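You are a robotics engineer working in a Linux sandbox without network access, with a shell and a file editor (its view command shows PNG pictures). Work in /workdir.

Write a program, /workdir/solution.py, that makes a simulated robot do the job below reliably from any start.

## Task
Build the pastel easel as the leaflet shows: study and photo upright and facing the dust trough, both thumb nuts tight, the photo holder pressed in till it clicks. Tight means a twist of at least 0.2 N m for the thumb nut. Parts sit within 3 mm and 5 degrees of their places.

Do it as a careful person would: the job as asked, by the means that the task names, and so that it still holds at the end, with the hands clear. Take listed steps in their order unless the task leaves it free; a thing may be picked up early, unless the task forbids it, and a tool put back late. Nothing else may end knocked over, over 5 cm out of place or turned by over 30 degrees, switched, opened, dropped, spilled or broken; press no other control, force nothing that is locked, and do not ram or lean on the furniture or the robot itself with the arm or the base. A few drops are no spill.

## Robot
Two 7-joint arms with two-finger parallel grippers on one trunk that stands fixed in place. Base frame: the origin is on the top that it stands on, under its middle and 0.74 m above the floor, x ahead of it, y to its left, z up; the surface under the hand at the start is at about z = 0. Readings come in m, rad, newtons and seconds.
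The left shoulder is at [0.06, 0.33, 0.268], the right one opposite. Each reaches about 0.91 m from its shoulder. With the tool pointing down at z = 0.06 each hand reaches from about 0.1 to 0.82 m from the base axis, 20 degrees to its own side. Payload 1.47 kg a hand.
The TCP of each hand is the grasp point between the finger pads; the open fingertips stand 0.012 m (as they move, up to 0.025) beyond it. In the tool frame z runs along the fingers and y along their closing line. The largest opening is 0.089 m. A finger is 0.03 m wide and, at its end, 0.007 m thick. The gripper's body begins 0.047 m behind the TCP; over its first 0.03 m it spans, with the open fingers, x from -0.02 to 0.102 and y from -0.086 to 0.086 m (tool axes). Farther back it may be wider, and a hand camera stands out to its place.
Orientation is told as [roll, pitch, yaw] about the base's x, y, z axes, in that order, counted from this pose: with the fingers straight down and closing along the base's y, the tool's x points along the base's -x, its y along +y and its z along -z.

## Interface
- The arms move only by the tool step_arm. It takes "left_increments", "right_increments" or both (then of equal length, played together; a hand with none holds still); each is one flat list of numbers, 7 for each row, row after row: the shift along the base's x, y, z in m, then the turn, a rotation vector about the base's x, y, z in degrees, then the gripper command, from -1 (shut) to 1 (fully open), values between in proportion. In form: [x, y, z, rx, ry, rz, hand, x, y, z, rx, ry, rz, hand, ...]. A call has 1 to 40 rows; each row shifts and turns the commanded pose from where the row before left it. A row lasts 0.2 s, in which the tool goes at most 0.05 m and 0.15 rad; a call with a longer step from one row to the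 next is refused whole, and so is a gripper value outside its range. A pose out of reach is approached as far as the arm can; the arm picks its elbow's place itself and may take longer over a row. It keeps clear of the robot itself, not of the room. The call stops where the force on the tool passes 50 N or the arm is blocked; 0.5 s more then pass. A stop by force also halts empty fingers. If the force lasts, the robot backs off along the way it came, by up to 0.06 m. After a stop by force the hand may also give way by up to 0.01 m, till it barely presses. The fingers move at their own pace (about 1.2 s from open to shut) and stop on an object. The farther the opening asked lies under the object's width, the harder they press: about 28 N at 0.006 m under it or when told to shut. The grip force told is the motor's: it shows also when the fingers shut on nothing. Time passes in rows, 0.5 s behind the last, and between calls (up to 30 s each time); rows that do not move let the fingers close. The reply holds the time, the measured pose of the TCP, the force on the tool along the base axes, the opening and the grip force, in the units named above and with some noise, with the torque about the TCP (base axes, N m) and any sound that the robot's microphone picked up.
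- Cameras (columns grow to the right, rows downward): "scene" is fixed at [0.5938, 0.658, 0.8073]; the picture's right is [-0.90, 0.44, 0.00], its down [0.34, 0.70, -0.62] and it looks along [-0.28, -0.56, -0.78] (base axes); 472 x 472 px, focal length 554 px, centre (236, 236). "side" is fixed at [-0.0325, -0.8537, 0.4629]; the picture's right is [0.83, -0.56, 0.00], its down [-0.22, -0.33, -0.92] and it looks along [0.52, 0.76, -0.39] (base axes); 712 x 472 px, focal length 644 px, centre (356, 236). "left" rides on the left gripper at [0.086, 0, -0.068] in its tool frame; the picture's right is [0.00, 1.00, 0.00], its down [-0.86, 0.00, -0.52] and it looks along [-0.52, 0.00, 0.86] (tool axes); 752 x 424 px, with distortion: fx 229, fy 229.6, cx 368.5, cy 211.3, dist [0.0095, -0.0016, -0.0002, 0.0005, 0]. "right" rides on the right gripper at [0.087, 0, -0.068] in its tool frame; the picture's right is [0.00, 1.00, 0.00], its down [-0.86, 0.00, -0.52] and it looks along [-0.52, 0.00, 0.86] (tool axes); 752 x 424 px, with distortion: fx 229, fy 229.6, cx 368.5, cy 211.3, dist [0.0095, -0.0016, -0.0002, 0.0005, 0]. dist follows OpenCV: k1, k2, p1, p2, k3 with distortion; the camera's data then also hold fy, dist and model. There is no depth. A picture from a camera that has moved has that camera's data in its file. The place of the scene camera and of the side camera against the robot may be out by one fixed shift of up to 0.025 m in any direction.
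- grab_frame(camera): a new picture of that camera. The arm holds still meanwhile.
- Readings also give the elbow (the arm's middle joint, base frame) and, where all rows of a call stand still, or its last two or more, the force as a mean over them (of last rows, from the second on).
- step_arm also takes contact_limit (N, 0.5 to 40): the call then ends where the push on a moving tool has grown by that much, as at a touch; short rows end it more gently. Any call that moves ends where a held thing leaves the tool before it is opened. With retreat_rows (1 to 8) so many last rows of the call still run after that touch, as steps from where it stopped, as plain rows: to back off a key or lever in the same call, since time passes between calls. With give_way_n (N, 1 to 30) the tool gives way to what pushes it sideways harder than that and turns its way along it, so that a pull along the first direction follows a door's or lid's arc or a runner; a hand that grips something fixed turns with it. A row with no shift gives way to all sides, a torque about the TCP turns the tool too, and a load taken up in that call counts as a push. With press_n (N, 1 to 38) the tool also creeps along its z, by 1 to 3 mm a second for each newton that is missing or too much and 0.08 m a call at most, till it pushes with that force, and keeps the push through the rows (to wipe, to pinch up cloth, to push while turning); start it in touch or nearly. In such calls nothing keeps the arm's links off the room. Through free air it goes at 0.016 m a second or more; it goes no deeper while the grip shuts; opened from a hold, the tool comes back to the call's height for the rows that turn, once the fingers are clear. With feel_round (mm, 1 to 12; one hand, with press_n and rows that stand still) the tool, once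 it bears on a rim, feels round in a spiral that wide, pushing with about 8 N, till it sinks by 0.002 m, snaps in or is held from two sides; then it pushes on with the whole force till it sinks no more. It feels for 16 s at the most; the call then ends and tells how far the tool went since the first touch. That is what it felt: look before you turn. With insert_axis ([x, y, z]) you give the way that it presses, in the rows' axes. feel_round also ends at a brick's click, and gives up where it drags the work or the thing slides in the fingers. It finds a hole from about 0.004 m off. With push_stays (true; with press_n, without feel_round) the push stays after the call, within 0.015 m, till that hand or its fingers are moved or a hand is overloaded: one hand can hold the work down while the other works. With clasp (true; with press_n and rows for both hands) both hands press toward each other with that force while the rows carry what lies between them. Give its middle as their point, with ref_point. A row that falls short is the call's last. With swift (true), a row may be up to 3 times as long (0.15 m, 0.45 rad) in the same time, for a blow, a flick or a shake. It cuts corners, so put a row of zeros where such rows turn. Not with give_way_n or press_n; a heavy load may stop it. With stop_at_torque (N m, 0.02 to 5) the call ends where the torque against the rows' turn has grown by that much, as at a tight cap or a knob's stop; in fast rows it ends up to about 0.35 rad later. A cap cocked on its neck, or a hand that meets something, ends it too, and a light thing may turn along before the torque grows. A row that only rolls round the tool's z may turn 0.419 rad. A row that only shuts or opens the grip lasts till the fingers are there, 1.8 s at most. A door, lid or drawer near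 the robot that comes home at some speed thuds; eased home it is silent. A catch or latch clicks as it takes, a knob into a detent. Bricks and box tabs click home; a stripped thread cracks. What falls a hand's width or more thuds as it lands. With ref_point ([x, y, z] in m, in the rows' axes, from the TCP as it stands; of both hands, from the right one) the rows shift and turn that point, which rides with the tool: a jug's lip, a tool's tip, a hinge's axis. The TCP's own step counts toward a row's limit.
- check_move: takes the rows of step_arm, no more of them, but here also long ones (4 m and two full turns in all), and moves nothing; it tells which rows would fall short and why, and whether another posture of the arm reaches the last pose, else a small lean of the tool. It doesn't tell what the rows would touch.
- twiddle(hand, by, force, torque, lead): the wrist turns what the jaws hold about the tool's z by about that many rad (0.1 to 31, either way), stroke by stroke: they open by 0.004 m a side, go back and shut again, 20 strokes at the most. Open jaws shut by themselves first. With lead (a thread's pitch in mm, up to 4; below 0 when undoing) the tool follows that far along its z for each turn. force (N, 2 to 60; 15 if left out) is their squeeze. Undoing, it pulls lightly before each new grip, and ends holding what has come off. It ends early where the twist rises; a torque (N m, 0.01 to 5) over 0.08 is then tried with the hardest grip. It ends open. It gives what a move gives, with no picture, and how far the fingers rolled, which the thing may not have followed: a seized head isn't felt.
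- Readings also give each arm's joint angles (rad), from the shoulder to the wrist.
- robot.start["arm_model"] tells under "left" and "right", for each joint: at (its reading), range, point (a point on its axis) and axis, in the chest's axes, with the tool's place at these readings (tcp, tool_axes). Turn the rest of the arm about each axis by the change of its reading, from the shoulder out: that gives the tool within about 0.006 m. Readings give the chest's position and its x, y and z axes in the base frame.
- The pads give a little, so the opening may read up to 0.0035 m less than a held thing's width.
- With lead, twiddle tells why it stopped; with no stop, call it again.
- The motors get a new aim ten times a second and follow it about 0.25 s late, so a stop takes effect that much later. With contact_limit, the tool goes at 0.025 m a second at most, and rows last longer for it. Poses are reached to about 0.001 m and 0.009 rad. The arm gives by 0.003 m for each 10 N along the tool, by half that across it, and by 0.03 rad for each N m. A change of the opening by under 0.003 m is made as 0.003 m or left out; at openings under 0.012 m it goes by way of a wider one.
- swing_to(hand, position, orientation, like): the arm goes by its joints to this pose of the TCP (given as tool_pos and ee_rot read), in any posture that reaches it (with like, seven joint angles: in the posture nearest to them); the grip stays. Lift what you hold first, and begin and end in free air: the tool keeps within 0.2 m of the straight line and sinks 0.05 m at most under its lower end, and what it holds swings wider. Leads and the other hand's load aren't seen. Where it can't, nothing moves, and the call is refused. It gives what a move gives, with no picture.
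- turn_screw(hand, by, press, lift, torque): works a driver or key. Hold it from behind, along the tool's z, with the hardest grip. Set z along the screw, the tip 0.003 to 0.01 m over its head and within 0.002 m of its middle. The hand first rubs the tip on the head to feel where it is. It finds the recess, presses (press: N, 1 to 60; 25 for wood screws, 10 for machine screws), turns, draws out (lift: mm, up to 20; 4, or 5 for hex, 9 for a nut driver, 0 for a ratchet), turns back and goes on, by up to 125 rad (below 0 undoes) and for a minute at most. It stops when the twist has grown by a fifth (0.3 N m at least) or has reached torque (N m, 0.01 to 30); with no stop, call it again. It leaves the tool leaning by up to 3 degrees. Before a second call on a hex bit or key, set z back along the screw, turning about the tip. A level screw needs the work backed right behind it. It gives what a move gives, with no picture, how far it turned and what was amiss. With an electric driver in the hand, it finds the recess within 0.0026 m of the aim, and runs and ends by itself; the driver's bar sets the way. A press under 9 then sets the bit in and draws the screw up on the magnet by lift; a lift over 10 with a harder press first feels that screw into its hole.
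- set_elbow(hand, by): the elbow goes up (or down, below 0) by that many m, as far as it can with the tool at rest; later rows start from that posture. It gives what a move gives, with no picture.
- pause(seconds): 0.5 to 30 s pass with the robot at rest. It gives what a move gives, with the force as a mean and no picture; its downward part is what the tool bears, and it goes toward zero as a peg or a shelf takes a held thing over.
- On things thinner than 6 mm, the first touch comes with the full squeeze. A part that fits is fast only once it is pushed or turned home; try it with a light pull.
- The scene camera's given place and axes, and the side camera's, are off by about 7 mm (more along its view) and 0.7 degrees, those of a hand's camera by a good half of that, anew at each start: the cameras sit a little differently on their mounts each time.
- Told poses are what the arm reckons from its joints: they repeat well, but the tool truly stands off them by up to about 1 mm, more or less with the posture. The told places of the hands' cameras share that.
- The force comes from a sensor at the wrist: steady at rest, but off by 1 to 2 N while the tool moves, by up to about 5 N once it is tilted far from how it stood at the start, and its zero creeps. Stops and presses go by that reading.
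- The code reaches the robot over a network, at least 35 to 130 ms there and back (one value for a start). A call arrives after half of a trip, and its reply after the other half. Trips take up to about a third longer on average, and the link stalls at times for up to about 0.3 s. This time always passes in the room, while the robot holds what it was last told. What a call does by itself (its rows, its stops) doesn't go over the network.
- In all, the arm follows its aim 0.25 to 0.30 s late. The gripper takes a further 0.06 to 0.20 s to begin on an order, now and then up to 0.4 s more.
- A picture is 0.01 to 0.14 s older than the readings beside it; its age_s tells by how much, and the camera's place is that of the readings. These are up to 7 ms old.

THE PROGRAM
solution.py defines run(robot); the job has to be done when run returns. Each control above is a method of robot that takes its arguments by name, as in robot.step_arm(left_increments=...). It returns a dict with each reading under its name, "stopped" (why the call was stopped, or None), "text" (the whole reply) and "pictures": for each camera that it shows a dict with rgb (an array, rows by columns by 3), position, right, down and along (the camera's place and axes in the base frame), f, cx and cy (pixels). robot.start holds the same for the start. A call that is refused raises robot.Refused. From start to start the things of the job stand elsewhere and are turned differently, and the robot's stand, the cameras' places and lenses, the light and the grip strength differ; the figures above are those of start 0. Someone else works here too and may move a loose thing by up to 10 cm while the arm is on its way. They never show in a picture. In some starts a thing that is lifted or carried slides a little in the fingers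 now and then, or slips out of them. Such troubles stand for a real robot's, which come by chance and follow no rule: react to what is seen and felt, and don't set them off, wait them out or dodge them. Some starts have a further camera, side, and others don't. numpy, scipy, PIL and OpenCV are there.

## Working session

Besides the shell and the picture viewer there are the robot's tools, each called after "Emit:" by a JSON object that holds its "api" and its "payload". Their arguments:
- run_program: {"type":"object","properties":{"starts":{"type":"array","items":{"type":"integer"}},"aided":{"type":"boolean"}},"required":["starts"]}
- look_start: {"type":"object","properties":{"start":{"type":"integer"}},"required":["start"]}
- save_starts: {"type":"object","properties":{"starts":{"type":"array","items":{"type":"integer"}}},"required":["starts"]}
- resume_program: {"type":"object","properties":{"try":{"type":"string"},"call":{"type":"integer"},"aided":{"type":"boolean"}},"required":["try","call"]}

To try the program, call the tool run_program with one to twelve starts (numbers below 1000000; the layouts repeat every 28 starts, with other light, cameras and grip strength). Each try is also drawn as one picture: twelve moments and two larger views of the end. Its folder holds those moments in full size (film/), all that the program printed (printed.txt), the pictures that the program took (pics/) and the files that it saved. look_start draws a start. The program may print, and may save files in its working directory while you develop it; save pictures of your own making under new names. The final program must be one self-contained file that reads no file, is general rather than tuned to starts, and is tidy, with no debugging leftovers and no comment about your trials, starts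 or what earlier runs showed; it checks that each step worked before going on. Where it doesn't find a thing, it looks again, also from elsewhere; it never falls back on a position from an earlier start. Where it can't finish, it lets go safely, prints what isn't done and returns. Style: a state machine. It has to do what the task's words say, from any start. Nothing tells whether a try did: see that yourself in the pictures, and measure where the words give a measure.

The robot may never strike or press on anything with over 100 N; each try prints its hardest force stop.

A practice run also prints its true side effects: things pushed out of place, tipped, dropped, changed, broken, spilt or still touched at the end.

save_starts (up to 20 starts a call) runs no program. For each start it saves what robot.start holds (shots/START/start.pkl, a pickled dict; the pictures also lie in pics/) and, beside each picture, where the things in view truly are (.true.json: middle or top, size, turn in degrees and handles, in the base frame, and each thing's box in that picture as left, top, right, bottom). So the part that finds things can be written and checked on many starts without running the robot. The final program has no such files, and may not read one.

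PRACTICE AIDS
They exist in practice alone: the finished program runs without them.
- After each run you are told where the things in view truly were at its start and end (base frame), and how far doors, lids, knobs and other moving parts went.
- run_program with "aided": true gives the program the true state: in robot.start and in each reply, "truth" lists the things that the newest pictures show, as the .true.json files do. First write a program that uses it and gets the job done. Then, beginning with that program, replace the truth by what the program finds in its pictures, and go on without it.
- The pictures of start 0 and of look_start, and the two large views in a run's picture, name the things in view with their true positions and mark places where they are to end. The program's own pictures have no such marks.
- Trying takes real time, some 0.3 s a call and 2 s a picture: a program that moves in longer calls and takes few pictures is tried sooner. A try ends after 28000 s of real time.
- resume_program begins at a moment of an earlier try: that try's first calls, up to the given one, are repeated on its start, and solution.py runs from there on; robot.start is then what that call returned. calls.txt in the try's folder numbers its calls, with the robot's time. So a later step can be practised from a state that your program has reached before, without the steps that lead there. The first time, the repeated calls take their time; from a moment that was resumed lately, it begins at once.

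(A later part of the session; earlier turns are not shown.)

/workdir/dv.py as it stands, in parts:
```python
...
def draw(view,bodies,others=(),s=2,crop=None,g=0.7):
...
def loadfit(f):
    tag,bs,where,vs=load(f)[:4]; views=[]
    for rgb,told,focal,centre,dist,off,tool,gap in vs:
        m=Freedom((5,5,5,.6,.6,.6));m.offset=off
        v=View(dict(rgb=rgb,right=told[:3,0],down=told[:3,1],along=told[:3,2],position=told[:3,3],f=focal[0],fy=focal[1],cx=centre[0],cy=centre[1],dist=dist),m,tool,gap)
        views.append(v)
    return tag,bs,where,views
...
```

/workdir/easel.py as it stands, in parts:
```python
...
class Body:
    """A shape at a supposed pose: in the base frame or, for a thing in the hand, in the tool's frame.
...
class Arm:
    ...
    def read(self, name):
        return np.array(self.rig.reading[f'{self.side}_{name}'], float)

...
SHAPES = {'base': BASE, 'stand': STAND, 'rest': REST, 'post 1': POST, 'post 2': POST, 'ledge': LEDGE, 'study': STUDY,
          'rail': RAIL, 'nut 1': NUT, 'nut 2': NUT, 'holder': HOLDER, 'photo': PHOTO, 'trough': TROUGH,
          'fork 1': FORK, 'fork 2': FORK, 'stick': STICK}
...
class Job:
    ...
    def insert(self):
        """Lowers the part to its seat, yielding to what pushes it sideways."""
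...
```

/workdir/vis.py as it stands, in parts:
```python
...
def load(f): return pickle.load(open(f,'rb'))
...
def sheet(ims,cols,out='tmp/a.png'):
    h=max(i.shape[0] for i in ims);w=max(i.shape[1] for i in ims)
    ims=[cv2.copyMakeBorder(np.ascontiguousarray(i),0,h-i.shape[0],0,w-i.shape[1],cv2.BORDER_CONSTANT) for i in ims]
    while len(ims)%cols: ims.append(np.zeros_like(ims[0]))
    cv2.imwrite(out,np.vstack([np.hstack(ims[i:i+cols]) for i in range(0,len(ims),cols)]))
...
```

```bash
cd /workdir && cat dev.py dv.py vis.py lg st.py build.py
```

```text
"""dev helpers: truth -> poses, logging"""
import sys,os,time,pickle,traceback
sys.path.insert(0,'/workdir')
from easel import *
import easel
from dv import draw,fmt,fo,sheet
TN={'easel base':'base','grooved post':'post','hand rest fork':'fork','mounted sunset study':'study','ledge rail':'ledge','top rail':'rail','small photo card':'photo','dust trough':'trough','red hand rest stick':'stick','thumb nut':'nut','photo holder':'holder','grey batten rest':'rest','grey parts stand':'stand'}
def truth_where(truth,stand=True):
    out={}
    for t in truth:
        n=TN.get(t['name'])
        if n is None: continue
        if n in('post','fork','nut'): n+=' 2' if n+' 1' in out else ' 1'
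        sh=SHAPES[n];c=np.array(t['centre'])
        T=shift(*c)@turn(Z,t['yaw']*DEG)
        if n=='holder' and t['tilt']>60: T=T@turn(X,90*DEG)
        if n in('stand','rest'): T[2,3]=0;out[n]=T
        else: out[n]=T@shift(*-sh.middle)
    if 'stand' in out and stand:
        for n,T in IN_STAND.items(): out[n]=out['stand']@T
    return out
def truth_all(start):
    import json,glob
    seen={}
    for f in glob.glob(f'/workdir/shots/{start%28}/pics/*.true.json'):
        for t in json.load(open(f))['things']: seen[(t['name'],tuple(t['centre']))]=t
    return list(seen.values())
def fill(where):
    if 'stand' not in where:
        where['stand']=level(where['study'])@inv(IN_STAND['study']); where['stand'][2,3]=0
        for n,T in IN_STAND.items(): where[n]=where['stand']@T
    return where
def truth_clutter(truth):
    c=np.zeros(CELLS)
    for t in truth:
        if t['name'] in TN: continue
        sx,sy,sz=t['size'];g=np.stack(np.meshgrid(np.arange(-sx/2,sx/2+.004,.004),np.arange(-sy/2,sy/2+.004,.004),[0]),-1).reshape(-1,3)
        P=apply(shift(*t['centre'])@turn(Z,t['yaw']*DEG),g);h=np.full(len(P),t['foot_top_z'][1])
        if 'leaflet' in t['name']:
            s=np.sign(turn(Z,t['yaw']*DEG)[:2,1]@np.array(t['centre'][:2])); h=h*np.clip((s*g[:,1]+sy/2)/0.09,0,1)
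        np.maximum.at(c,cells(P),h)
    return c

np.set_printoptions(precision=3,suppress=True,linewidth=160)
class DevJob(Job):
    n=0;truth=None;calls=0;aided=False
    def __init__(self,robot):
        Job.__init__(self,robot)
        self.truth=robot.start.get('truth')
        for name in ('step_arm','grab_frame','check_move','twiddle','pause','swing_to','set_elbow'):
            if hasattr(robot,name): setattr(robot,name,self.spy(name,getattr(robot,name)))
    def spy(self,name,f):
        def g(**k):
            self.calls+=1
            r=f(**k)
            if name=='grab_frame': self.truth=r.get('truth')
            heard=[t for t in r['text'].split('\n') if 'heard' in t]
            if heard: self.note('   HEARD',heard)
            if r.get('stopped') and 'as much as was asked' not in r['stopped']: self.note('   STOPPED',r['stopped'])
            return r
        return g
    def note(self,*a):
        with open('log.txt','a') as f: print(f"[{self.rig.reading['time_s']:.0f}]",*a,file=f)
    def err(self,name,b,view):
        c=[t for t in self.truth or [] if TN.get(t['name'])==name.split()[0]]
        if not c: return ''
        w=b.world(view);m=apply(w,b.shape.middle);t=min(c,key=lambda t:norm(m-t['centre']))
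        R=level(view.tool@DOWN@turn(Z,math.pi))[:3,:3] if view.tool is not None else np.eye(3)
        return f"err {np.round((m-t['centre'])@R/MM,1)} yaw {wrap(2*(heading(w)-t['yaw']*DEG))/2/DEG:.1f} tilt {math.acos(min(1,w[2,2]))/DEG:.1f}/{t['tilt']}"
    def show(self,tag,bodies,views):
        self.n+=1
        import re
        names=re.findall(r'[a-z]+(?: \d)?',tag) if tag!='cal' else ['base']
        self.note(f'  fit {self.n}',*[f'\n      {"*" if b.held else " "}{nm:7s} sup {b.support:.2f} n {b.count:3.0f} off {np.round(fo(b.freedoms[0].offset),1)} {self.err(nm,b,views[-1])}' for nm,b in zip(names,bodies)])
        os.makedirs('fits',exist_ok=True)
        pickle.dump((names,[(b.prior,b.pose,b.held) for b in bodies],dict(self.where),[(v.rgb.astype(np.uint8),v.told,v.focal,v.centre,v.dist,v.mount.offset,v.tool,v.gap) for v in views],self.truth),open(f'fits/{self.n:03d}.pkl','wb'))
    def miss(self,text):
        arm=self.active
        if not arm.load: return self.note('  ',text,arm.pose[:3,3],arm.force)
        rel=inv(self.seat@self.choice.grip.slant)@arm.pose@arm.load.where
        self.note('  ',text,np.round(rel[:3,3]/MM,1),np.round(rotvec(rel)/DEG,1),arm.force,arm.read('ft_torque'),arm.gap)
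    def enter(self,state):
        self.note('==',state.name,self.steps[0].part if self.steps else '','call',self.calls)
        os.makedirs('states',exist_ok=True)
        c=self.choice
        d=dict(state=state.name,steps=[s.part for s in self.steps],choice=c and (c.arm.side,c.grip,c.seat),built=self.built,where=self.where,active=self.active and self.active.side,clutter=self.scene.clutter,
               arms={a.side:(a.chain,a.mount,a.grip,a.load,a.aim) for a in self.rig.arms},setbacks=self.setbacks,calls=self.calls,n=self.n,time=self.rig.reading['time_s'])
        pickle.dump(d,open(f'states/{self.calls:04d}_{state.name}.pkl','wb'))
    def restore(self,f):
        d=pickle.load(open(f,'rb'))
        self.where.update(d['where']);self.built=d['built'];self.active=d['active'] and getattr(self.rig,d['active']);self.scene.clutter=d['clutter']
        self.steps=[s for s in STEPS if s.part in d['steps']];self.calls=d['calls'];self.n=d['n'];self.setbacks=d.get('setbacks',0)
        if d['choice']: self.choice=Plan(getattr(self.rig,d['choice'][0]),*d['choice'][1:])
        for a in self.rig.arms: a.chain,a.mount,a.grip,a.load,a.aim=d['arms'][a.side]
        return State[d['state']]
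class AidedJob(DevJob):
    def survey(self):
        truth=truth_all(int(os.getcwd().split('start')[-1]))
        self.sweep()
        self.where.update(fill(truth_where(truth)));self.scene.clutter=truth_clutter(truth)
        self.calibrate(self.rig.right);self.calibrate(self.rig.left)
        return State.PLAN
    def search(self):
        n=self.step.part;arm=self.active;arm.grip=1.0
        x,y,z=apply(self.where[n],SHAPES[n].middle);views=[];old=self.where.pop(n)
        for k in (0,1,2):
            with contextlib.suppress(NoWay):
                self.travel(arm,*(self.aloft(hand_pose((max(x,.27),y,0.29),arm.sign*(60+120*k+d)*DEG)) for d in (0,30)));views.append(arm.look())
        self.show('drop',[],views)
        c=[t for t in self.truth or [] if TN.get(t['name'])==n.split()[0]]
        for t in c: self.note('SEEN',t['name'],t['centre'],t['yaw'],t['tilt'],'expected',(x,y,z))
        if not c: return State.FINISH
        t=min(c,key=lambda t:norm(np.array(t['centre'])-(x,y,z)))
        if t['tilt']>8 and n not in('holder','stick'): return State.FINISH
        self.where[n]=list(truth_where([t],False).values())[0]
        return State.PLAN
from easel import *
from vis import load,gam,up,sheet,rect
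from devlib import rpy2R
NOM=shift(0.0867,0,-0.068)@turn(Y,-31.13*DEG)@turn(Z,90*DEG)
def mkview(f,mounts,hand=None):
    d=load(f);pic=d['pic'];rd=d['read']
    if 'left_tool_pos' not in rd:
        v=View(pic,mounts[hand]);v.tool=v.told@inv(NOM);v.fingers=finger_shape(89);return v
    hand=hand or d['hand'] or min(('left','right'),key=lambda h:norm(np.array(rd[h+'_tool_pos'])-pic['position']))
    return View(pic,mounts[hand],pose(rpy2R(rd[hand+'_ee_rot']),rd[hand+'_tool_pos']),rd[hand+'_finger_gap'])
def draw(view,bodies,others=(),s=2,crop=None,g=0.7):
    im=gam(up(view.rgb[:,:,::-1].astype(np.uint8),s),g)
    alluv=[]
    for b in bodies:
        p,n,dk=visible_edges(b,view,list(bodies)+list(others))
        if len(p)<3: continue
        uv=view.project(apply(b.world(view),p));alluv.append(uv)
        m,c=find_edges(view,uv,n,dk,2)
        for (u,v),mm,cc in zip(uv,m,c):
            col=(0,255,0) if abs(mm)<0.6 and cc>0.4 else (0,255,255) if cc>0.4 and abs(mm)<1.2 else (0,0,255)
            cv2.circle(im,(int(round(((u+.5)*s-.5)*16)),int(round(((v+.5)*s-.5)*16))),16,col,-1,cv2.LINE_AA,4)
    if crop and alluv:
        a=np.concatenate(alluv);lo=np.maximum((a.min(0)-crop)*s,0).astype(int);hi=((a.max(0)+crop)*s).astype(int)
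        im=im[lo[1]:hi[1],lo[0]:hi[0]]
    return im[::-1,::-1]
def fmt(T): return f"{np.round(T[:3,3]*1000,1)} {np.round(Rotation.from_matrix(T[:3,:3]).as_euler('xyz',degrees=True),2)}"
def fo(o): return np.round(o/([MM]*3+[DEG]*3),2)
def tune(make,params,body,views,others=(),rounds=3):
    """least squares on shape params"""
    params=dict(params)
    for it in range(rounds):
        body.shape=make(**params); 
        if body.spread is not None: fit([body],views,others,reaches=(3,2,2))
        A=[];b=[];W=[]
        for v in views:
            where=body.world(v);eye=apply(inv(where),v.camera[:3,3])
            p,n,dk=visible_edges(body,v,others)
            if len(p)<3: continue
            o0=body.shape.outline(eye)[:,0]
            idx=np.array([np.abs(o0-x).sum(1).argmin() for x in p])
            uv=v.project(apply(where,p));m,c=find_edges(v,uv,n,dk,3 if it==0 else 2)
            cols=[]
            for k in params:
                for e in (1e-3,-1e-3):
                    o1=make(**{**params,k:params[k]+e}).outline(eye)[:,0] if (k,e,id(v)) else None
                    if len(o1)==len(o0): break
                cols.append(((v.project(apply(where,o1[idx]))-uv)*n).sum(1)/e if len(o1)==len(o0) else np.zeros(len(p)))
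            A.append(np.array(cols).T);b.append(m);W.append(c/(1+(m/0.8)**2))
        A=np.concatenate(A);b=np.concatenate(b);W=np.concatenate(W)
        H=A.T@(A*W[:,None])+np.eye(len(params))*0.1
        d=np.linalg.solve(H,A.T@(W*b))
        for k,x in zip(params,d): params[k]+=x
    body.shape=make(**params)
    return {k:round(float(x),2) for k,x in params.items()}
def loadfit(f):
    tag,bs,where,vs=load(f)[:4]; views=[]
    for rgb,told,focal,centre,dist,off,tool,gap in vs:
        m=Freedom((5,5,5,.6,.6,.6));m.offset=off
        v=View(dict(rgb=rgb,right=told[:3,0],down=told[:3,1],along=told[:3,2],position=told[:3,3],f=focal[0],fy=focal[1],cx=centre[0],cy=centre[1],dist=dist),m,tool,gap)
        views.append(v)
    return tag,bs,where,views
def zoom(view,point,half,s=6,g=0.6):
    u,v=view.project(np.array(point)).round().astype(int)
    im=cv2.copyMakeBorder(view.rgb[:,:,::-1].astype(np.uint8),300,300,300,300,cv2.BORDER_CONSTANT)
    return gam(up(im[v+300-half:v+300+half,u+300-half:u+300+half],s),g)[::-1,::-1]
import cv2,numpy as np,pickle
def load(f): return pickle.load(open(f,'rb'))
def proj(pic,P):
    P=np.asarray(P,float)
    Rm=np.array([pic['right'],pic['down'],pic['along']])
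    Q=(P-pic['position'])@Rm.T
    x=Q[...,0]/Q[...,2];y=Q[...,1]/Q[...,2]
    if 'dist' in pic:
        k1,k2,p1,p2,k3=pic['dist'];r2=x*x+y*y
        s=1+k1*r2+k2*r2*r2+k3*r2**3
        x,y=x*s+2*p1*x*y+p2*(r2+2*x*x),y*s+p1*(r2+2*y*y)+2*p2*x*y
    return np.stack([pic['cx']+pic['f']*x,pic['cy']+pic.get('fy',pic['f'])*y],-1)
def rect(pic,o,u,v,w,h,res):
    """o centre, u right, v down"""
    a=(np.arange(int(w/res))+.5)*res-w/2;b=(np.arange(int(h/res))+.5)*res-h/2
    P=np.array(o)+a[None,:,None]*np.array(u)+b[:,None,None]*np.array(v)
    uv=proj(pic,P).astype(np.float32)
    return cv2.remap(pic['rgb'],uv[...,0],uv[...,1],cv2.INTER_CUBIC)[:,:,::-1]
def gam(im,g=0.7): return (255*(im/255.)**g).astype(np.uint8)
def sheet(ims,cols,out='tmp/a.png'):
    h=max(i.shape[0] for i in ims);w=max(i.shape[1] for i in ims)
    ims=[cv2.copyMakeBorder(np.ascontiguousarray(i),0,h-i.shape[0],0,w-i.shape[1],cv2.BORDER_CONSTANT) for i in ims]
    while len(ims)%cols: ims.append(np.zeros_like(ims[0]))
    cv2.imwrite(out,np.vstack([np.hstack(ims[i:i+cols]) for i in range(0,len(ims),cols)]))
def up(im,s): return cv2.resize(np.ascontiguousarray(im),None,fx=s,fy=s,interpolation=cv2.INTER_CUBIC)
#!/bin/bash
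# lg RUN START [from-pattern] 
sed -n "/${3:-.}/,\$p" runs/$1_start$2/log.txt | sed 's/the force on the tool changed by as much as was asked; the commanded pose now lies on the row.s line, as far along as the tool got/TOUCH/' | grep -v '^left_\|^right_\|^chest\|^time_s\|down None\|up None' | cut -c1-220
"""load a saved state offline"""
from dev import *
class Fake:
    class Refused(Exception): pass
    def __init__(s,n): s.start=pickle.load(open(f'/workdir/shots/{n%28}/start.pkl','rb'))
def load_state(f):
    n=int(f.split('start')[-1].split('/')[0])
    job=DevJob(Fake(n));job.note=lambda *a:print(*a);job.restore(f)
    return job
import glob
open('/workdir/easel.py','w').write(''.join(open(f).read() for f in sorted(glob.glob('/workdir/src/?_*.py'))))
```

```bash
cd /workdir && ./lg 018 0 "PLAN stick" | grep -v "^      *\(post\|ledge\|study\|rail\|holder\|photo\|trough\|base\)" | head -120
```

```text
[721] == PLAN stick call 421
[721] plan stick 0.69 right 1 1
[721] == APPROACH stick call 421
[738]   fit 66 
       stick   sup 0.86 n 167 off [-0.3 -0.4 -0.1 -0.  -0.4 -0.4] err [-0.3 -0.4 -0.1] yaw -0.4 tilt 0.4/13
[738] == GRASP stick call 429
[745] shut 0.0115 [ 0.5 -0.4  0.6] 27.7
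[747] == AIM stick call 435
[755]    slide [0.  1.6 6.5] gain 0.02 of 0.30 
[755]   fit 67 
      *stick   sup 0.58 n  45 off [-0.   0.5  0.1 -0.   0.   0.2] err [-1.2  0.   0.5] yaw 0.2 tilt 0.1/15
[755]   fit 68 
       fork 1  sup 0.00 n   0 off [0. 0. 0. 0. 0. 0.] err [  7.4   0.8 -15.7] yaw -0.2 tilt 49.4/0 
       fork 2  sup 0.00 n   0 off [0. 0. 0. 0. 0. 0.] err [ -5.3   0.9 -11.5] yaw -0.7 tilt 37.5/0
[758] SETBACK AIM stopped in row 13 (right hand): TOUCH
[758] == RECOVER stick call 440
[760] == AIM stick call 441
[764]    slide [ 0.8 -0.8  3.5] gain 0.02 of 0.30 SLID
[764]   fit 69 
      *stick   sup 0.60 n  48 off [ 0.   0.3  0.8 -0.   0.4 -0.1] err [ 0.  -0.4  0.3] yaw 0.5 tilt 4.2/15
[764]   fit 70 
       fork 1  sup 0.00 n   0 off [0. 0. 0. 0. 0. 0.] err [ 17.8   6.9 -33.5] yaw -2.6 tilt 76.9/0 
       fork 2  sup 0.67 n   6 off [-0. -0.  0.  0.  0.  0.] err [-15.3   7.9 -28.5] yaw -1.8 tilt 65.8/0
[767] SETBACK AIM stopped in row 8 (right hand): TOUCH
[767] == RECOVER stick call 446
[768] == AIM stick call 447
[773] SETBACK AIM the arm fell short
[773] == RECOVER stick call 451
[774] == AIM stick call 452
[779] SETBACK AIM the arm fell short
[779] == RECOVER stick call 456
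[780] == AIM stick call 457
[785] SETBACK AIM the arm fell short
[785] == RECOVER stick call 461
[786] == AIM stick call 462
[792]    slide [ 0.  -1.6  6.5] gain 0.03 of 0.27 
[792]   fit 71 
      *stick   sup 0.38 n  45 off [ 0.   0.4  0.  -0.  -0.  -0.2] err [-0.9 -0.2 -2.8] yaw -0.1 tilt 3.6/16
[792]   fit 72 
       fork 1  sup 0.00 n   0 off [0. 0. 0. 0. 0. 0.] err [ 54.5  30.4 -45.9] yaw -19.7 tilt 89.5/5 
       fork 2  sup 0.00 n   0 off [0. 0. 0. 0. 0. 0.] err [-51.4  45.8 -48.2] yaw -10.1 tilt 87.8/0
[794] SETBACK AIM stopped in row 2 (right hand): TOUCH
[794] == RECOVER stick call 469
[795] == AIM stick call 470
[798]    slide [ 0.  -1.6  5. ] gain 0.01 of 0.27 
[798]   fit 73 
      *stick   sup 0.47 n  32 off [-0.   0.4  0.  -0.  -0.   0.1] err [-1.2 -0.6 -3. ] yaw -0.3 tilt 0.2/16
```

```bash
cd /workdir && ./lg 018 3 "PLAN stick" | grep -v "^      *\(post\|ledge\|study\|rail\|holder\|photo\|trough\|base\)" | head -70
```

```text
[664] == PLAN stick call 380
[664] plan stick 1.02 right 1 1
[664] == APPROACH stick call 380
[682]   fit 64 
       stick   sup 0.82 n 167 off [ 0.2  0.  -0.2 -0.  -0.1 -0.5] err [ 0.2  0.  -0.2] yaw -0.5 tilt 0.1/13
[682] == GRASP stick call 388
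[689] shut 0.0116 [0.2 0.1 0.3] 28.3
[691] == AIM stick call 394
[700]    slide [-0.8  4.8  0. ] gain 0.01 of 0.39 
[700]   fit 65 
      *stick   sup 0.73 n  47 off [ 0.  -0.   0.1  0.  -0.   0.3] err [0.  0.4 0.3] yaw -0.3 tilt 0.2/14
[700]   fit 66 
       fork 1  sup 0.86 n   9 off [-0.  -0.1  0.   0.  -0.  -0. ] err [19.  -0.5  9. ] yaw -2.8 tilt 0.0/0 
       fork 2  sup 0.13 n  21 off [-0.  -0.1  0.   0.  -0.   0. ] err [-14.8   0.1   4.7] yaw -1.1 tilt 0.0/0
[702]    slide [0.  4.8 0. ] gain 0.01 of 0.39 
[702]   fit 67 
      *stick   sup 0.75 n  45 off [ 0.  -0.3  0.1  0.  -0.   0.2] err [ 0.2  0.2 -0.1] yaw -0.3 tilt 0.2/13
[702]   fit 68 
       fork 1  sup 0.56 n   7 off [ 0.  0.  0. -0.  0.  0.] err [46.3 -3.  29.2] yaw -18.8 tilt 0.0/0 
       fork 2  sup 0.35 n  26 off [ 0.  0. -0. -0.  0.  0.] err [-44.3  -6.5  16.4] yaw -7.8 tilt 0.0/0
[702] == INSERT stick call 400
[704]    aim 0.0 0.0 [-0.2  0.5 13.9] [-0.1 -0.2  0.3] [0.3 0.1 0. ] [-0.04  0.03  0.01] 0.0116
[707]    free [-0.2  0.3  3.4] [-0.1 -0.2  0.3] [ 0.2  0.1 -0.1] [-0.04  0.03  0.01] 0.0116
[709]    free [-0.4 -0.4 -4.7] [-0.1 -0.2  0.2] [0.6 0.1 0. ] [-0.03  0.08  0.  ] 0.0116
[709] == RELEASE stick call 403
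[712] == CHECK stick call 405
[712] UNWIND
[712] UNWIND
[712] SETBACK CHECK there is no way to the pose
[712] == RECOVER stick call 405
[715] == CHECK stick call 407
[715] UNWIND
[715] UNWIND
[715] SETBACK CHECK there is no way to the pose
[715] == RECOVER stick call 407
[718] == CHECK stick call 409
[718] UNWIND
[718] UNWIND
[718] SETBACK CHECK there is no way to the pose
[718] == RECOVER stick call 409
[720] == CHECK stick call 411
[720] UNWIND
[720] UNWIND
[720] SETBACK CHECK there is no way to the pose
[720] == RECOVER stick call 411
[723] == CHECK stick call 413
[723] UNWIND
[723] UNWIND
[723] SETBACK CHECK there is no way to the pose
[723] == RECOVER stick call 413
[726] == CHECK stick call 415
[726] UNWIND
[726] UNWIND
[726] SETBACK CHECK there is no way to the pose
[726] == RECOVER stick call 415
[729] == CHECK stick call 417
[729] UNWIND
[729] UNWIND
[729] SETBACK CHECK there is no way to the pose
[729] == RECOVER stick call 417
[732] == CHECK stick call 419
[732] UNWIND
[732] UNWIND
[732] SETBACK CHECK there is no way to the pose
[732] == RECOVER stick call 419
[734] == CHECK stick call 421
[734] UNWIND
[734] UNWIND
[734] SETBACK CHECK there is no way to the pose
[734] == FINISH stick call 421
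```

```bash
cd /workdir && python - <<'E'
import pickle,glob,numpy as np,sys
sys.path.insert(0,'.')
import easel
for s in (0,5,6,19):
    for f in sorted(glob.glob(f'runs/018_start{s}/states/*_INSERT.pkl')):
        d=pickle.load(open(f,'rb'));R=d['where']['base'][:3,:3]
        print(s,f.split('/')[-1],d['steps'][0],'%.1e'%np.abs(R@R.T-np.eye(3)).max())
E
```

```text
0 0081_INSERT.pkl post 1 3.0e-15
0 0110_INSERT.pkl post 2 7.8e-14
0 0144_INSERT.pkl ledge 2.1e-12
0 0197_INSERT.pkl study 5.7e-11
0 0235_INSERT.pkl rail 1.5e-09
0 0285_INSERT.pkl holder 4.1e-08
0 0318_INSERT.pkl photo 1.1e-06
0 0347_INSERT.pkl trough 3.0e-05
0 0378_INSERT.pkl fork 1 8.1e-04
0 0410_INSERT.pkl fork 2 2.2e-02
5 0081_INSERT.pkl post 1 3.1e-15
5 0110_INSERT.pkl post 2 9.1e-14
5 0142_INSERT.pkl ledge 2.4e-12
5 0188_INSERT.pkl study 6.6e-11
5 0227_INSERT.pkl rail 1.8e-09
5 0259_INSERT.pkl holder 4.8e-08
5 0317_INSERT.pkl photo 1.3e-06
5 0347_INSERT.pkl trough 3.5e-05
5 0378_INSERT.pkl fork 1 9.5e-04
5 0404_INSERT.pkl fork 2 2.6e-02
5 0445_INSERT.pkl stick 1.1e+00
6 0081_INSERT.pkl post 1 3.3e-15
6 0111_INSERT.pkl post 2 9.3e-14
6 0148_INSERT.pkl ledge 2.5e-12
6 0190_INSERT.pkl study 6.8e-11
6 0228_INSERT.pkl rail 1.8e-09
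6 0261_INSERT.pkl holder 5.0e-08
6 0295_INSERT.pkl photo 1.3e-06
6 0325_INSERT.pkl trough 3.6e-05
6 0356_INSERT.pkl fork 1 9.8e-04
6 0384_INSERT.pkl fork 1 8.8e-03
6 0412_INSERT.pkl fork 1 8.2e-02
19 0083_INSERT.pkl post 1 4.7e-15
19 0112_INSERT.pkl post 2 1.2e-13
19 0143_INSERT.pkl ledge 3.3e-12
19 0184_INSERT.pkl study 8.8e-11
19 0226_INSERT.pkl rail 2.4e-09
19 0269_INSERT.pkl rail 2.1e-08
19 0321_INSERT.pkl holder 5.8e-07
19 0354_INSERT.pkl photo 1.6e-05
19 0383_INSERT.pkl trough 4.2e-04
19 0414_INSERT.pkl fork 1 1.1e-02
19 0442_INSERT.pkl fork 1 9.7e-02
19 0470_INSERT.pkl fork 1 6.0e-01
```

```bash
cd /workdir && ./lg 018 5 "PLAN fork 1" | grep -v "^      *\(post\|ledge\|study\|rail\|holder\|photo\|trough\)" | head -90
```

```text
[611] == PLAN fork 1 call 358
[611] plan fork 1 1.11 left 3 1
[611] == APPROACH fork 1 call 358
[630]   fit 54 
       fork 1  sup 0.76 n 118 off [-0.1 -1.  -0.2  0.2  0.1  0.2] err [-0.1  0.6 -0.3] yaw 0.2 tilt 0.2/0
[630] == GRASP fork 1 call 366
[637] shut 0.016 [ 0.3  0.2 -0.5] 28.1
[639] == AIM fork 1 call 372
[648]    slide [-0.8 18.4  9. ] gain 0.17 of 0.38 SLID
[648]   fit 55 
      *fork 1  sup 0.41 n  62 off [-0.6 -0.   0.2  0.   0.  -0. ] err [  0.5   0.2 -17.6] yaw -0.1 tilt 8.6/1
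[648]   fit 56 
       base    sup 0.57 n 166 off [-0.   0.9 -0.3 -0.2 -0.1  0.7] err [-0.9 -0.1 -0.3] yaw -0.3 tilt 0.5/0 
[650]    slide [-0.8 14.4  6. ] gain 0.13 of 0.40 SLID
[650]   fit 57 
      *fork 1  sup 0.48 n  62 off [-0.4  0.1  0.  -0.  -0.4  0. ] err [ -0.3  -0.6 -13.8] yaw -0.3 tilt 3.4/9
[650]   fit 58 
       base    sup 0.80 n 148 off [ 0.1 -0.1  0.4 -0.   0.   0. ] err [-0.8  0.   0. ] yaw -0.3 tilt 0.9/0 
[650] == INSERT fork 1 call 378
[652]    aim 0.0 0.0 [-0.3 -0.1 18.8] [-0.3 -0.1 -0.1] [ 0.2  0.1 -0.7] [-0.03  0.05 -0.01] 0.016
[655]    free [ 0.  -0.   9.4] [-0.3 -0.1 -0.1] [ 0.3  0.2 -0.5] [-0.03  0.06  0.  ] 0.016
[658]    touch [0.4 0.3 1.8] [-0.3 -0.1 -0.1] [ 0.4  0.  -0.1] [-0.03  0.05  0.  ] 0.016
[658] == RELEASE fork 1 call 381
[660] == CHECK fork 1 call 383
[663]   fit 59 
       base    sup 0.91 n  91 off [ 0.2 -0.8  0.2  0.  -0.   0. ] err [0.  0.2 0.2] yaw -0.2 tilt 1.5/0 
       fork 1  sup 0.31 n  67 off [-1.5 -0.5 -0.1  0.1 -0.4  0. ] err [-52.8  -5.9  23. ] yaw -14.2 tilt 2.0/116
[663] CHECK fork 1 0.31 [-1.5 -0.5 -0.1] [ 0.1 -0.4  0. ]
[663] == PLAN fork 2 call 386
[663] plan fork 2 0.22 left 3 3
[663] == APPROACH fork 2 call 386
[673]   fit 60 
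       fork 2  sup 0.78 n 125 off [-0.2 -0.5 -0.2  0.2  0.2  0.7] err [-0.2  0.2 -0.2] yaw 0.7 tilt 0.2/0
[673] == GRASP fork 2 call 392
[680] shut 0.016 [ 0.1  0.2 -0.5] 27.7
[682] == AIM fork 2 call 398
[687]    slide [-0.8  0.   0. ] gain 0.00 of 0.55 
[687]   fit 61 
      *fork 2  sup 0.73 n  54 off [-1.3  0.   0.2 -0.   0.   0. ] err [-1.5 -0.4 -0.3] yaw 0.0 tilt 0.3/0
[687]   fit 62 
       base    sup 0.69 n 129 off [-0.5  0.  -0.1 -0.1  0.1 -0. ] err [-0.1 -0.2  0. ] yaw -0.3 tilt 2.7/0 
       fork 1  sup 0.18 n  63 off [-0.  0. -0.  0. -0.  0.] err [-53.   -5.7  23.1] yaw -14.4 tilt 4.1/116
[690]    slide [-2.4  0.8  0.5] gain 0.00 of 0.55 
[690]   fit 63 
      *fork 2  sup 0.74 n  55 off [-1.4  0.2  0.1 -0.   0.1  0. ] err [-1.6  0.4 -0.6] yaw 0.0 tilt 0.3/0
[690]   fit 64 
       base    sup 0.71 n 123 off [ 0.2  0.4  0.6 -0.2  0.2  0.1] err [-0.5  0.   0.6] yaw -0.4 tilt 4.6/0 
       fork 1  sup 0.33 n  10 off [-0.  -0.1 -0.   0.  -0.   0. ] err [-53.2  -4.6  23.9] yaw -14.7 tilt 8.0/116
[690] == INSERT fork 2 call 404
[692]    aim 0.0 0.0 [-0.  -0.7 18.5] [-0.2  0.   0.2] [ 0.3 -0.1 -0.4] [0.01 0.04 0.  ] 0.016
[694]    touch [ 0.1 -0.6 13.9] [-0.2  0.   0.2] [ 0.1  0.2 -0.7] [-0.02  0.05 -0.01] 0.016
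[696]    aim 0.0 1.3 [-0.1  1.1 19. ] [-0.2  0.   0.2] [ 0.   0.  -0.8] [-0.01  0.01 -0.01] 0.016
[698]    touch [ 0.2  1.3 14.8] [-0.2  0.   0.2] [0.  0.  0.2] [-0.02  0.01 -0.02] 0.016
[700]    aim 1.1 0.7 [ 1.4  0.5 18.7] [-0.2  0.   0.2] [ 0.2  0.  -0.7] [-0.02  0.04 -0.02] 0.016
[702]    touch [ 1.2  0.7 15.1] [-0.2  0.   0.2] [ 0.2  0.1 -0.4] [ 0.    0.05 -0.01] 0.016
[705]    aim 1.1 -0.6 [ 1.4 -0.2 18.5] [-0.2  0.   0.2] [ 0.3  0.2 -0.7] [-0.04  0.05 -0.01] 0.016
[707]    touch [ 0.7 -0.5 13.7] [-0.2  0.   0.2] [ 0.1  0.2 -0.3] [ 0.    0.04 -0.01] 0.016
[709]    aim 0.0 -1.3 [ 0.3 -1.7 19.1] [-0.2  0.   0.2] [ 0.1  0.  -0.7] [-0.01  0.03 -0.01] 0.016
[712]    free [-0.2 -1.5  8.5] [-0.2  0.   0.2] [ 0.3 -0.1 -0.6] [ 0.    0.05 -0.01] 0.016
[715]    touch [-0.1 -1.4 -0.8] [-0.2  0.   0.2] [0.1 0.1 0.1] [ 0.    0.04 -0.01] 0.016
[715] == RELEASE fork 2 call 419
[718] == CHECK fork 2 call 421
[721]   fit 65 
       base    sup 0.59 n  91 off [0.1 2.4 0.9 0.4 0.1 0.6] err [-2.9  0.2  1.4] yaw -0.1 tilt 8.0/0 
       fork 1  sup 0.41 n  70 off [ 1.2  0.8  0.1 -0.1  0.3 -0. ] err [-52.1  -3.3  23.8] yaw -15.8 tilt 15.2/116 
       fork 2  sup 0.61 n  70 off [-0.8  0.3 -0.  -0.4 -0.1 -0.2] err [-1.3  0.3  0.2] yaw -0.7 tilt 10.3/0
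[721] CHECK fork 2 0.61 [-0.7  0.4 -0. ] [-0.4 -0.1 -0.2]
[721] == PLAN stick call 424
[721] plan stick 0.9 right 1 0
[721] == APPROACH stick call 424
[739]   fit 66 
       stick   sup 0.88 n 169 off [ 0.5  0.1 -0.3  0.   0.1 -0.6] err [ 0.5  0.1 -0.3] yaw -0.7 tilt 0.1/13
[739] == GRASP stick call 433
[746] shut 0.0115 [ 0.6 -0.3 -0.2] 28.1
[748] == AIM stick call 439
[755]    slide [0.  1.6 0. ] gain 0.00 of 0.38 
[755]   fit 67 
      *stick   sup 0.85 n  43 off [-0.   0.2  0.1 -0.  -0.   0.4] err [ 1.  -0.3 -0.3] yaw -0.5 tilt 0.3/14
[755]   fit 68 
       base    sup 0.36 n  81 off [ 1.1 -0.9  0.2 -0.  -0.1 -0.1] err [1.2 1.9 1.3] yaw -1.4 tilt 13.8/0 
       fork 1  sup 0.00 n   0 off [0. 0. 0. 0. 0. 0.] err [ 3.5 48.5 20.8] yaw -24.1 tilt 28.2/116 
       fork 2  sup 0.19 n  23 off [ 0. -0. -0. -0.  0. -0.] err [-2.9 -7.6 -1.3] yaw -4.5 tilt 20.9/0
[758]    slide [-0.8  3.2 -0.5] gain 0.00 of 0.36 
[758]   fit 69 
      *stick   sup 0.83 n  43 off [-0.   0.2  0.1 -0.  -0.   0.3] err [ 1.1  0.5 -1.1] yaw -0.0 tilt 0.3/14
[758]   fit 70 
       base    sup 0.13 n 122 off [-0.7  0.8 -0.8  0.  -0.   0.1] err [ 0.5  2.6 -0.2] yaw -5.8 tilt 23.6/0 
       fork 1  sup 0.16 n  37 off [-0. -0. -0. -0. -0.  0.] err [20.1 36.  11.6] yaw -74.8 tilt 49.6/116 
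       fork 2  sup 0.07 n  58 off [ 0.   0.1 -0.  -0.   0.   0. ] err [-13.2 -34.2  -8.5] yaw -31.6 tilt 39.6/0
[758] == INSERT stick call 445
```

```bash
cd /workdir && cat > showfit.py <<'E'
import sys
from dv import *
ims=[]
for a in sys.argv[1:]:
    r,s,n=a.split(':')
    tag,bs,where,views=loadfit(f'runs/{r}_start{s}/fits/{int(n):03d}.pkl')
    for v in views:
        bodies=[Body(SHAPES[t],b[1],held=b[2]) for t,b in zip(tag,bs)]
        ims.append(draw(v,bodies,s=3 if len(bs)==1 else 1,crop=40 if len(bs)==1 else None))
sheet(ims,min(len(ims),3))
E
python showfit.py 018:5:55 018:5:57 018:5:61
```

```text
(no output)
```

View /workdir/tmp/a.png

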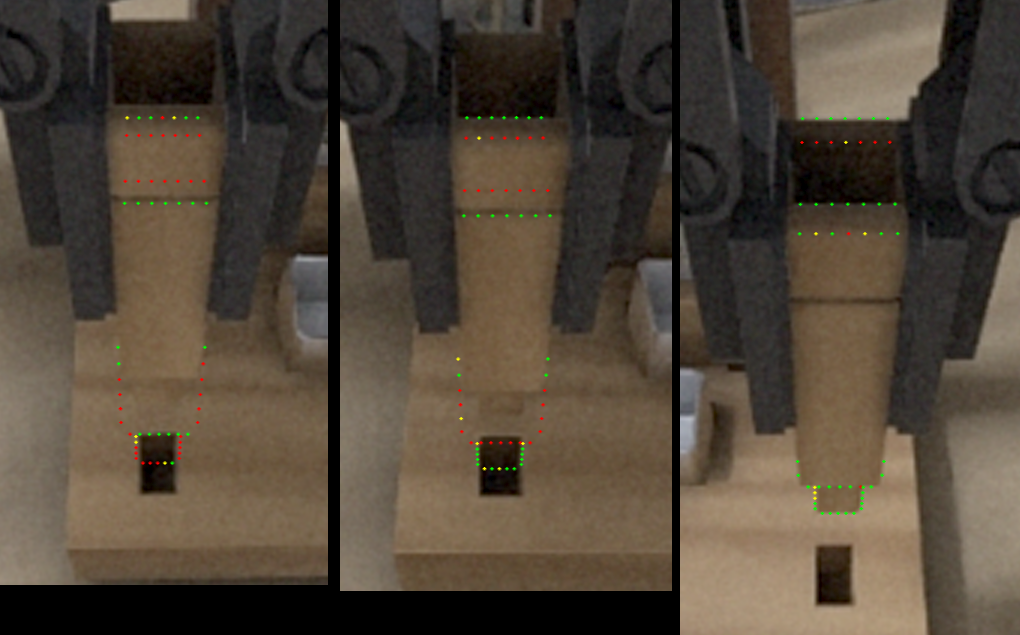

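```bash
cd /workdir && cat > heldstat.py <<'E'
import re,glob,sys,numpy as np,collections
d=collections.defaultdict(list)
for r in sys.argv[1:]:
  for f in sorted(glob.glob(f'runs/{r}_start*/log.txt')):
    L=open(f).read().split('\n');last=None
    for l in L:
        m=re.match(r'\s+\*(\w+)( \d)?\s+sup (\S+) n\s+\d+ off \[(.*?)\] err \[(.*?)\] yaw (\S+) tilt (\S+)/',l)
        if m: last=(m[1],np.array(m[4].split(),float),np.array(m[5].split(),float),float(m[6]),float(m[7]),float(m[3]))
        if 'SLID' in l or 'SQUARE' in l: last=None
        if '== INSERT' in l and last and abs(last[2]).max()<4: d[last[0]].append(np.r_[last[1][:3],last[2],last[3],last[4],last[5]])
np.set_printoptions(precision=2,suppress=True,linewidth=160)
for k,v in d.items():
    v=np.array(v);print(k,len(v),'off',v[:,:3].mean(0),v[:,:3].std(0),'err',v[:,3:6].mean(0),v[:,3:6].std(0),'prior x err %.2f %.2f'%((v[:,3]-v[:,0]).mean(),(v[:,3]-v[:,0]).std()),'yaw %.2f'%v[:,6].std(),'sup',v[:,8].min())
E
python heldstat.py 018; for s in 0 1 3 5 6 8 9 16 19 20 24 26; do echo -n "$s: "; awk '/== INSERT/{if(n)printf "%s:%d ",p,n; p=$4 $5; sub(/call/,"",p); n=0} / aim /{n++} END{printf "%s:%d\n",p,n}' runs/018_start$s/log.txt; done
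```

```text
post 25 off [-0.42  0.02 -0.04] [0.41 0.29 0.32] err [-0.95 -0.06  0.45] [0.67 0.48 1.14] prior x err -0.52 0.69 yaw 0.37 sup 0.59
ledge 12 off [-0.42  0.12 -0.1 ] [0.32 0.33 0.21] err [-0.82 -0.13  0.4 ] [0.46 0.43 1.24] prior x err -0.40 0.47 yaw 0.46 sup 0.46
study 12 off [ 0.09  0.04 -0.12] [0.45 0.24 0.07] err [ 0.48 -0.27  0.13] [0.84 0.42 0.34] prior x err 0.39 0.91 yaw 0.37 sup 0.47
rail 13 off [ 0.12  0.12 -0.14] [0.34 0.5  0.22] err [-0.15 -0.09  0.3 ] [0.72 0.5  0.23] prior x err -0.26 0.92 yaw 0.34 sup 0.6
holder 9 off [-0.19  0.03  0.09] [0.36 0.08 0.25] err [-0.19 -0.31 -0.24] [0.81 0.37 1.27] prior x err 0.00 0.75 yaw 0.76 sup 0.47
photo 9 off [-0.06  0.14 -0.06] [0.24 0.23 0.05] err [-0.32 -0.16  0.03] [0.36 0.43 0.52] prior x err -0.27 0.39 yaw 0.18 sup 0.74
trough 9 off [-0.01  0.08 -0.07] [0.32 0.23 0.34] err [-0.27 -0.24 -0.14] [0.71 0.36 0.74] prior x err -0.26 0.74 yaw 0.40 sup 0.58
fork 19 off [-0.57  0.02  0.06] [0.62 0.18 0.25] err [-0.85 -0.02  0.17] [0.8  0.51 1.  ] prior x err -0.28 0.60 yaw 0.29 sup 0.37
stick 6 off [0.   0.17 0.08] [0.   0.27 0.04] err [ 0.92  0.   -0.37] [0.43 0.55 0.58] prior x err 0.92 0.43 yaw 0.39 sup 0.51
0: post1:1 post2:2 ledge:1 study:1 rail:1 holder:1 photo:1 trough:1 fork1:3 fork2:2
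1: post1:1 post2:1 ledge:1 study:1 rail:1 holder:1 photo:1 trough:1 fork1:5 fork2:5 stick:0
3: post1:1 post2:1 ledge:1 study:1 rail:1 holder:1 photo:1 trough:1 fork1:1 fork2:1 stick:1
5: post1:1 post2:1 ledge:1 study:1 rail:1 holder:1 photo:1 trough:1 fork1:1 fork2:5 stick:1
6: post1:1 post2:3 ledge:1 study:1 rail:1 holder:1 photo:1 trough:1 fork1:7 fork1:7 fork1:1
8: post1:1 post2:1 ledge:1 study:3 rail:4 holder:1 photo:1 trough:1 fork1:1 fork2:2 stick:1
9: post1:1 post2:1 ledge:1 study:1 rail:1 holder:4 photo:2 trough:2 fork1:3 fork2:2 stick:1
16: post1:3 post2:1 ledge:1 study:1 rail:1
19: post1:1 post2:1 ledge:1 study:2 rail:7 rail:6 holder:1 photo:1 trough:1 fork1:7 fork1:7 fork1:0
20: post1:1 post2:1 ledge:1 study:1 rail:1 holder:1 photo:1 trough:1 fork1:1 fork2:2 stick:1
24: post1:1 post2:3 ledge:1 study:1 rail:1
26: post1:7 post1:1 post2:1 ledge:1 study:1 rail:1
```

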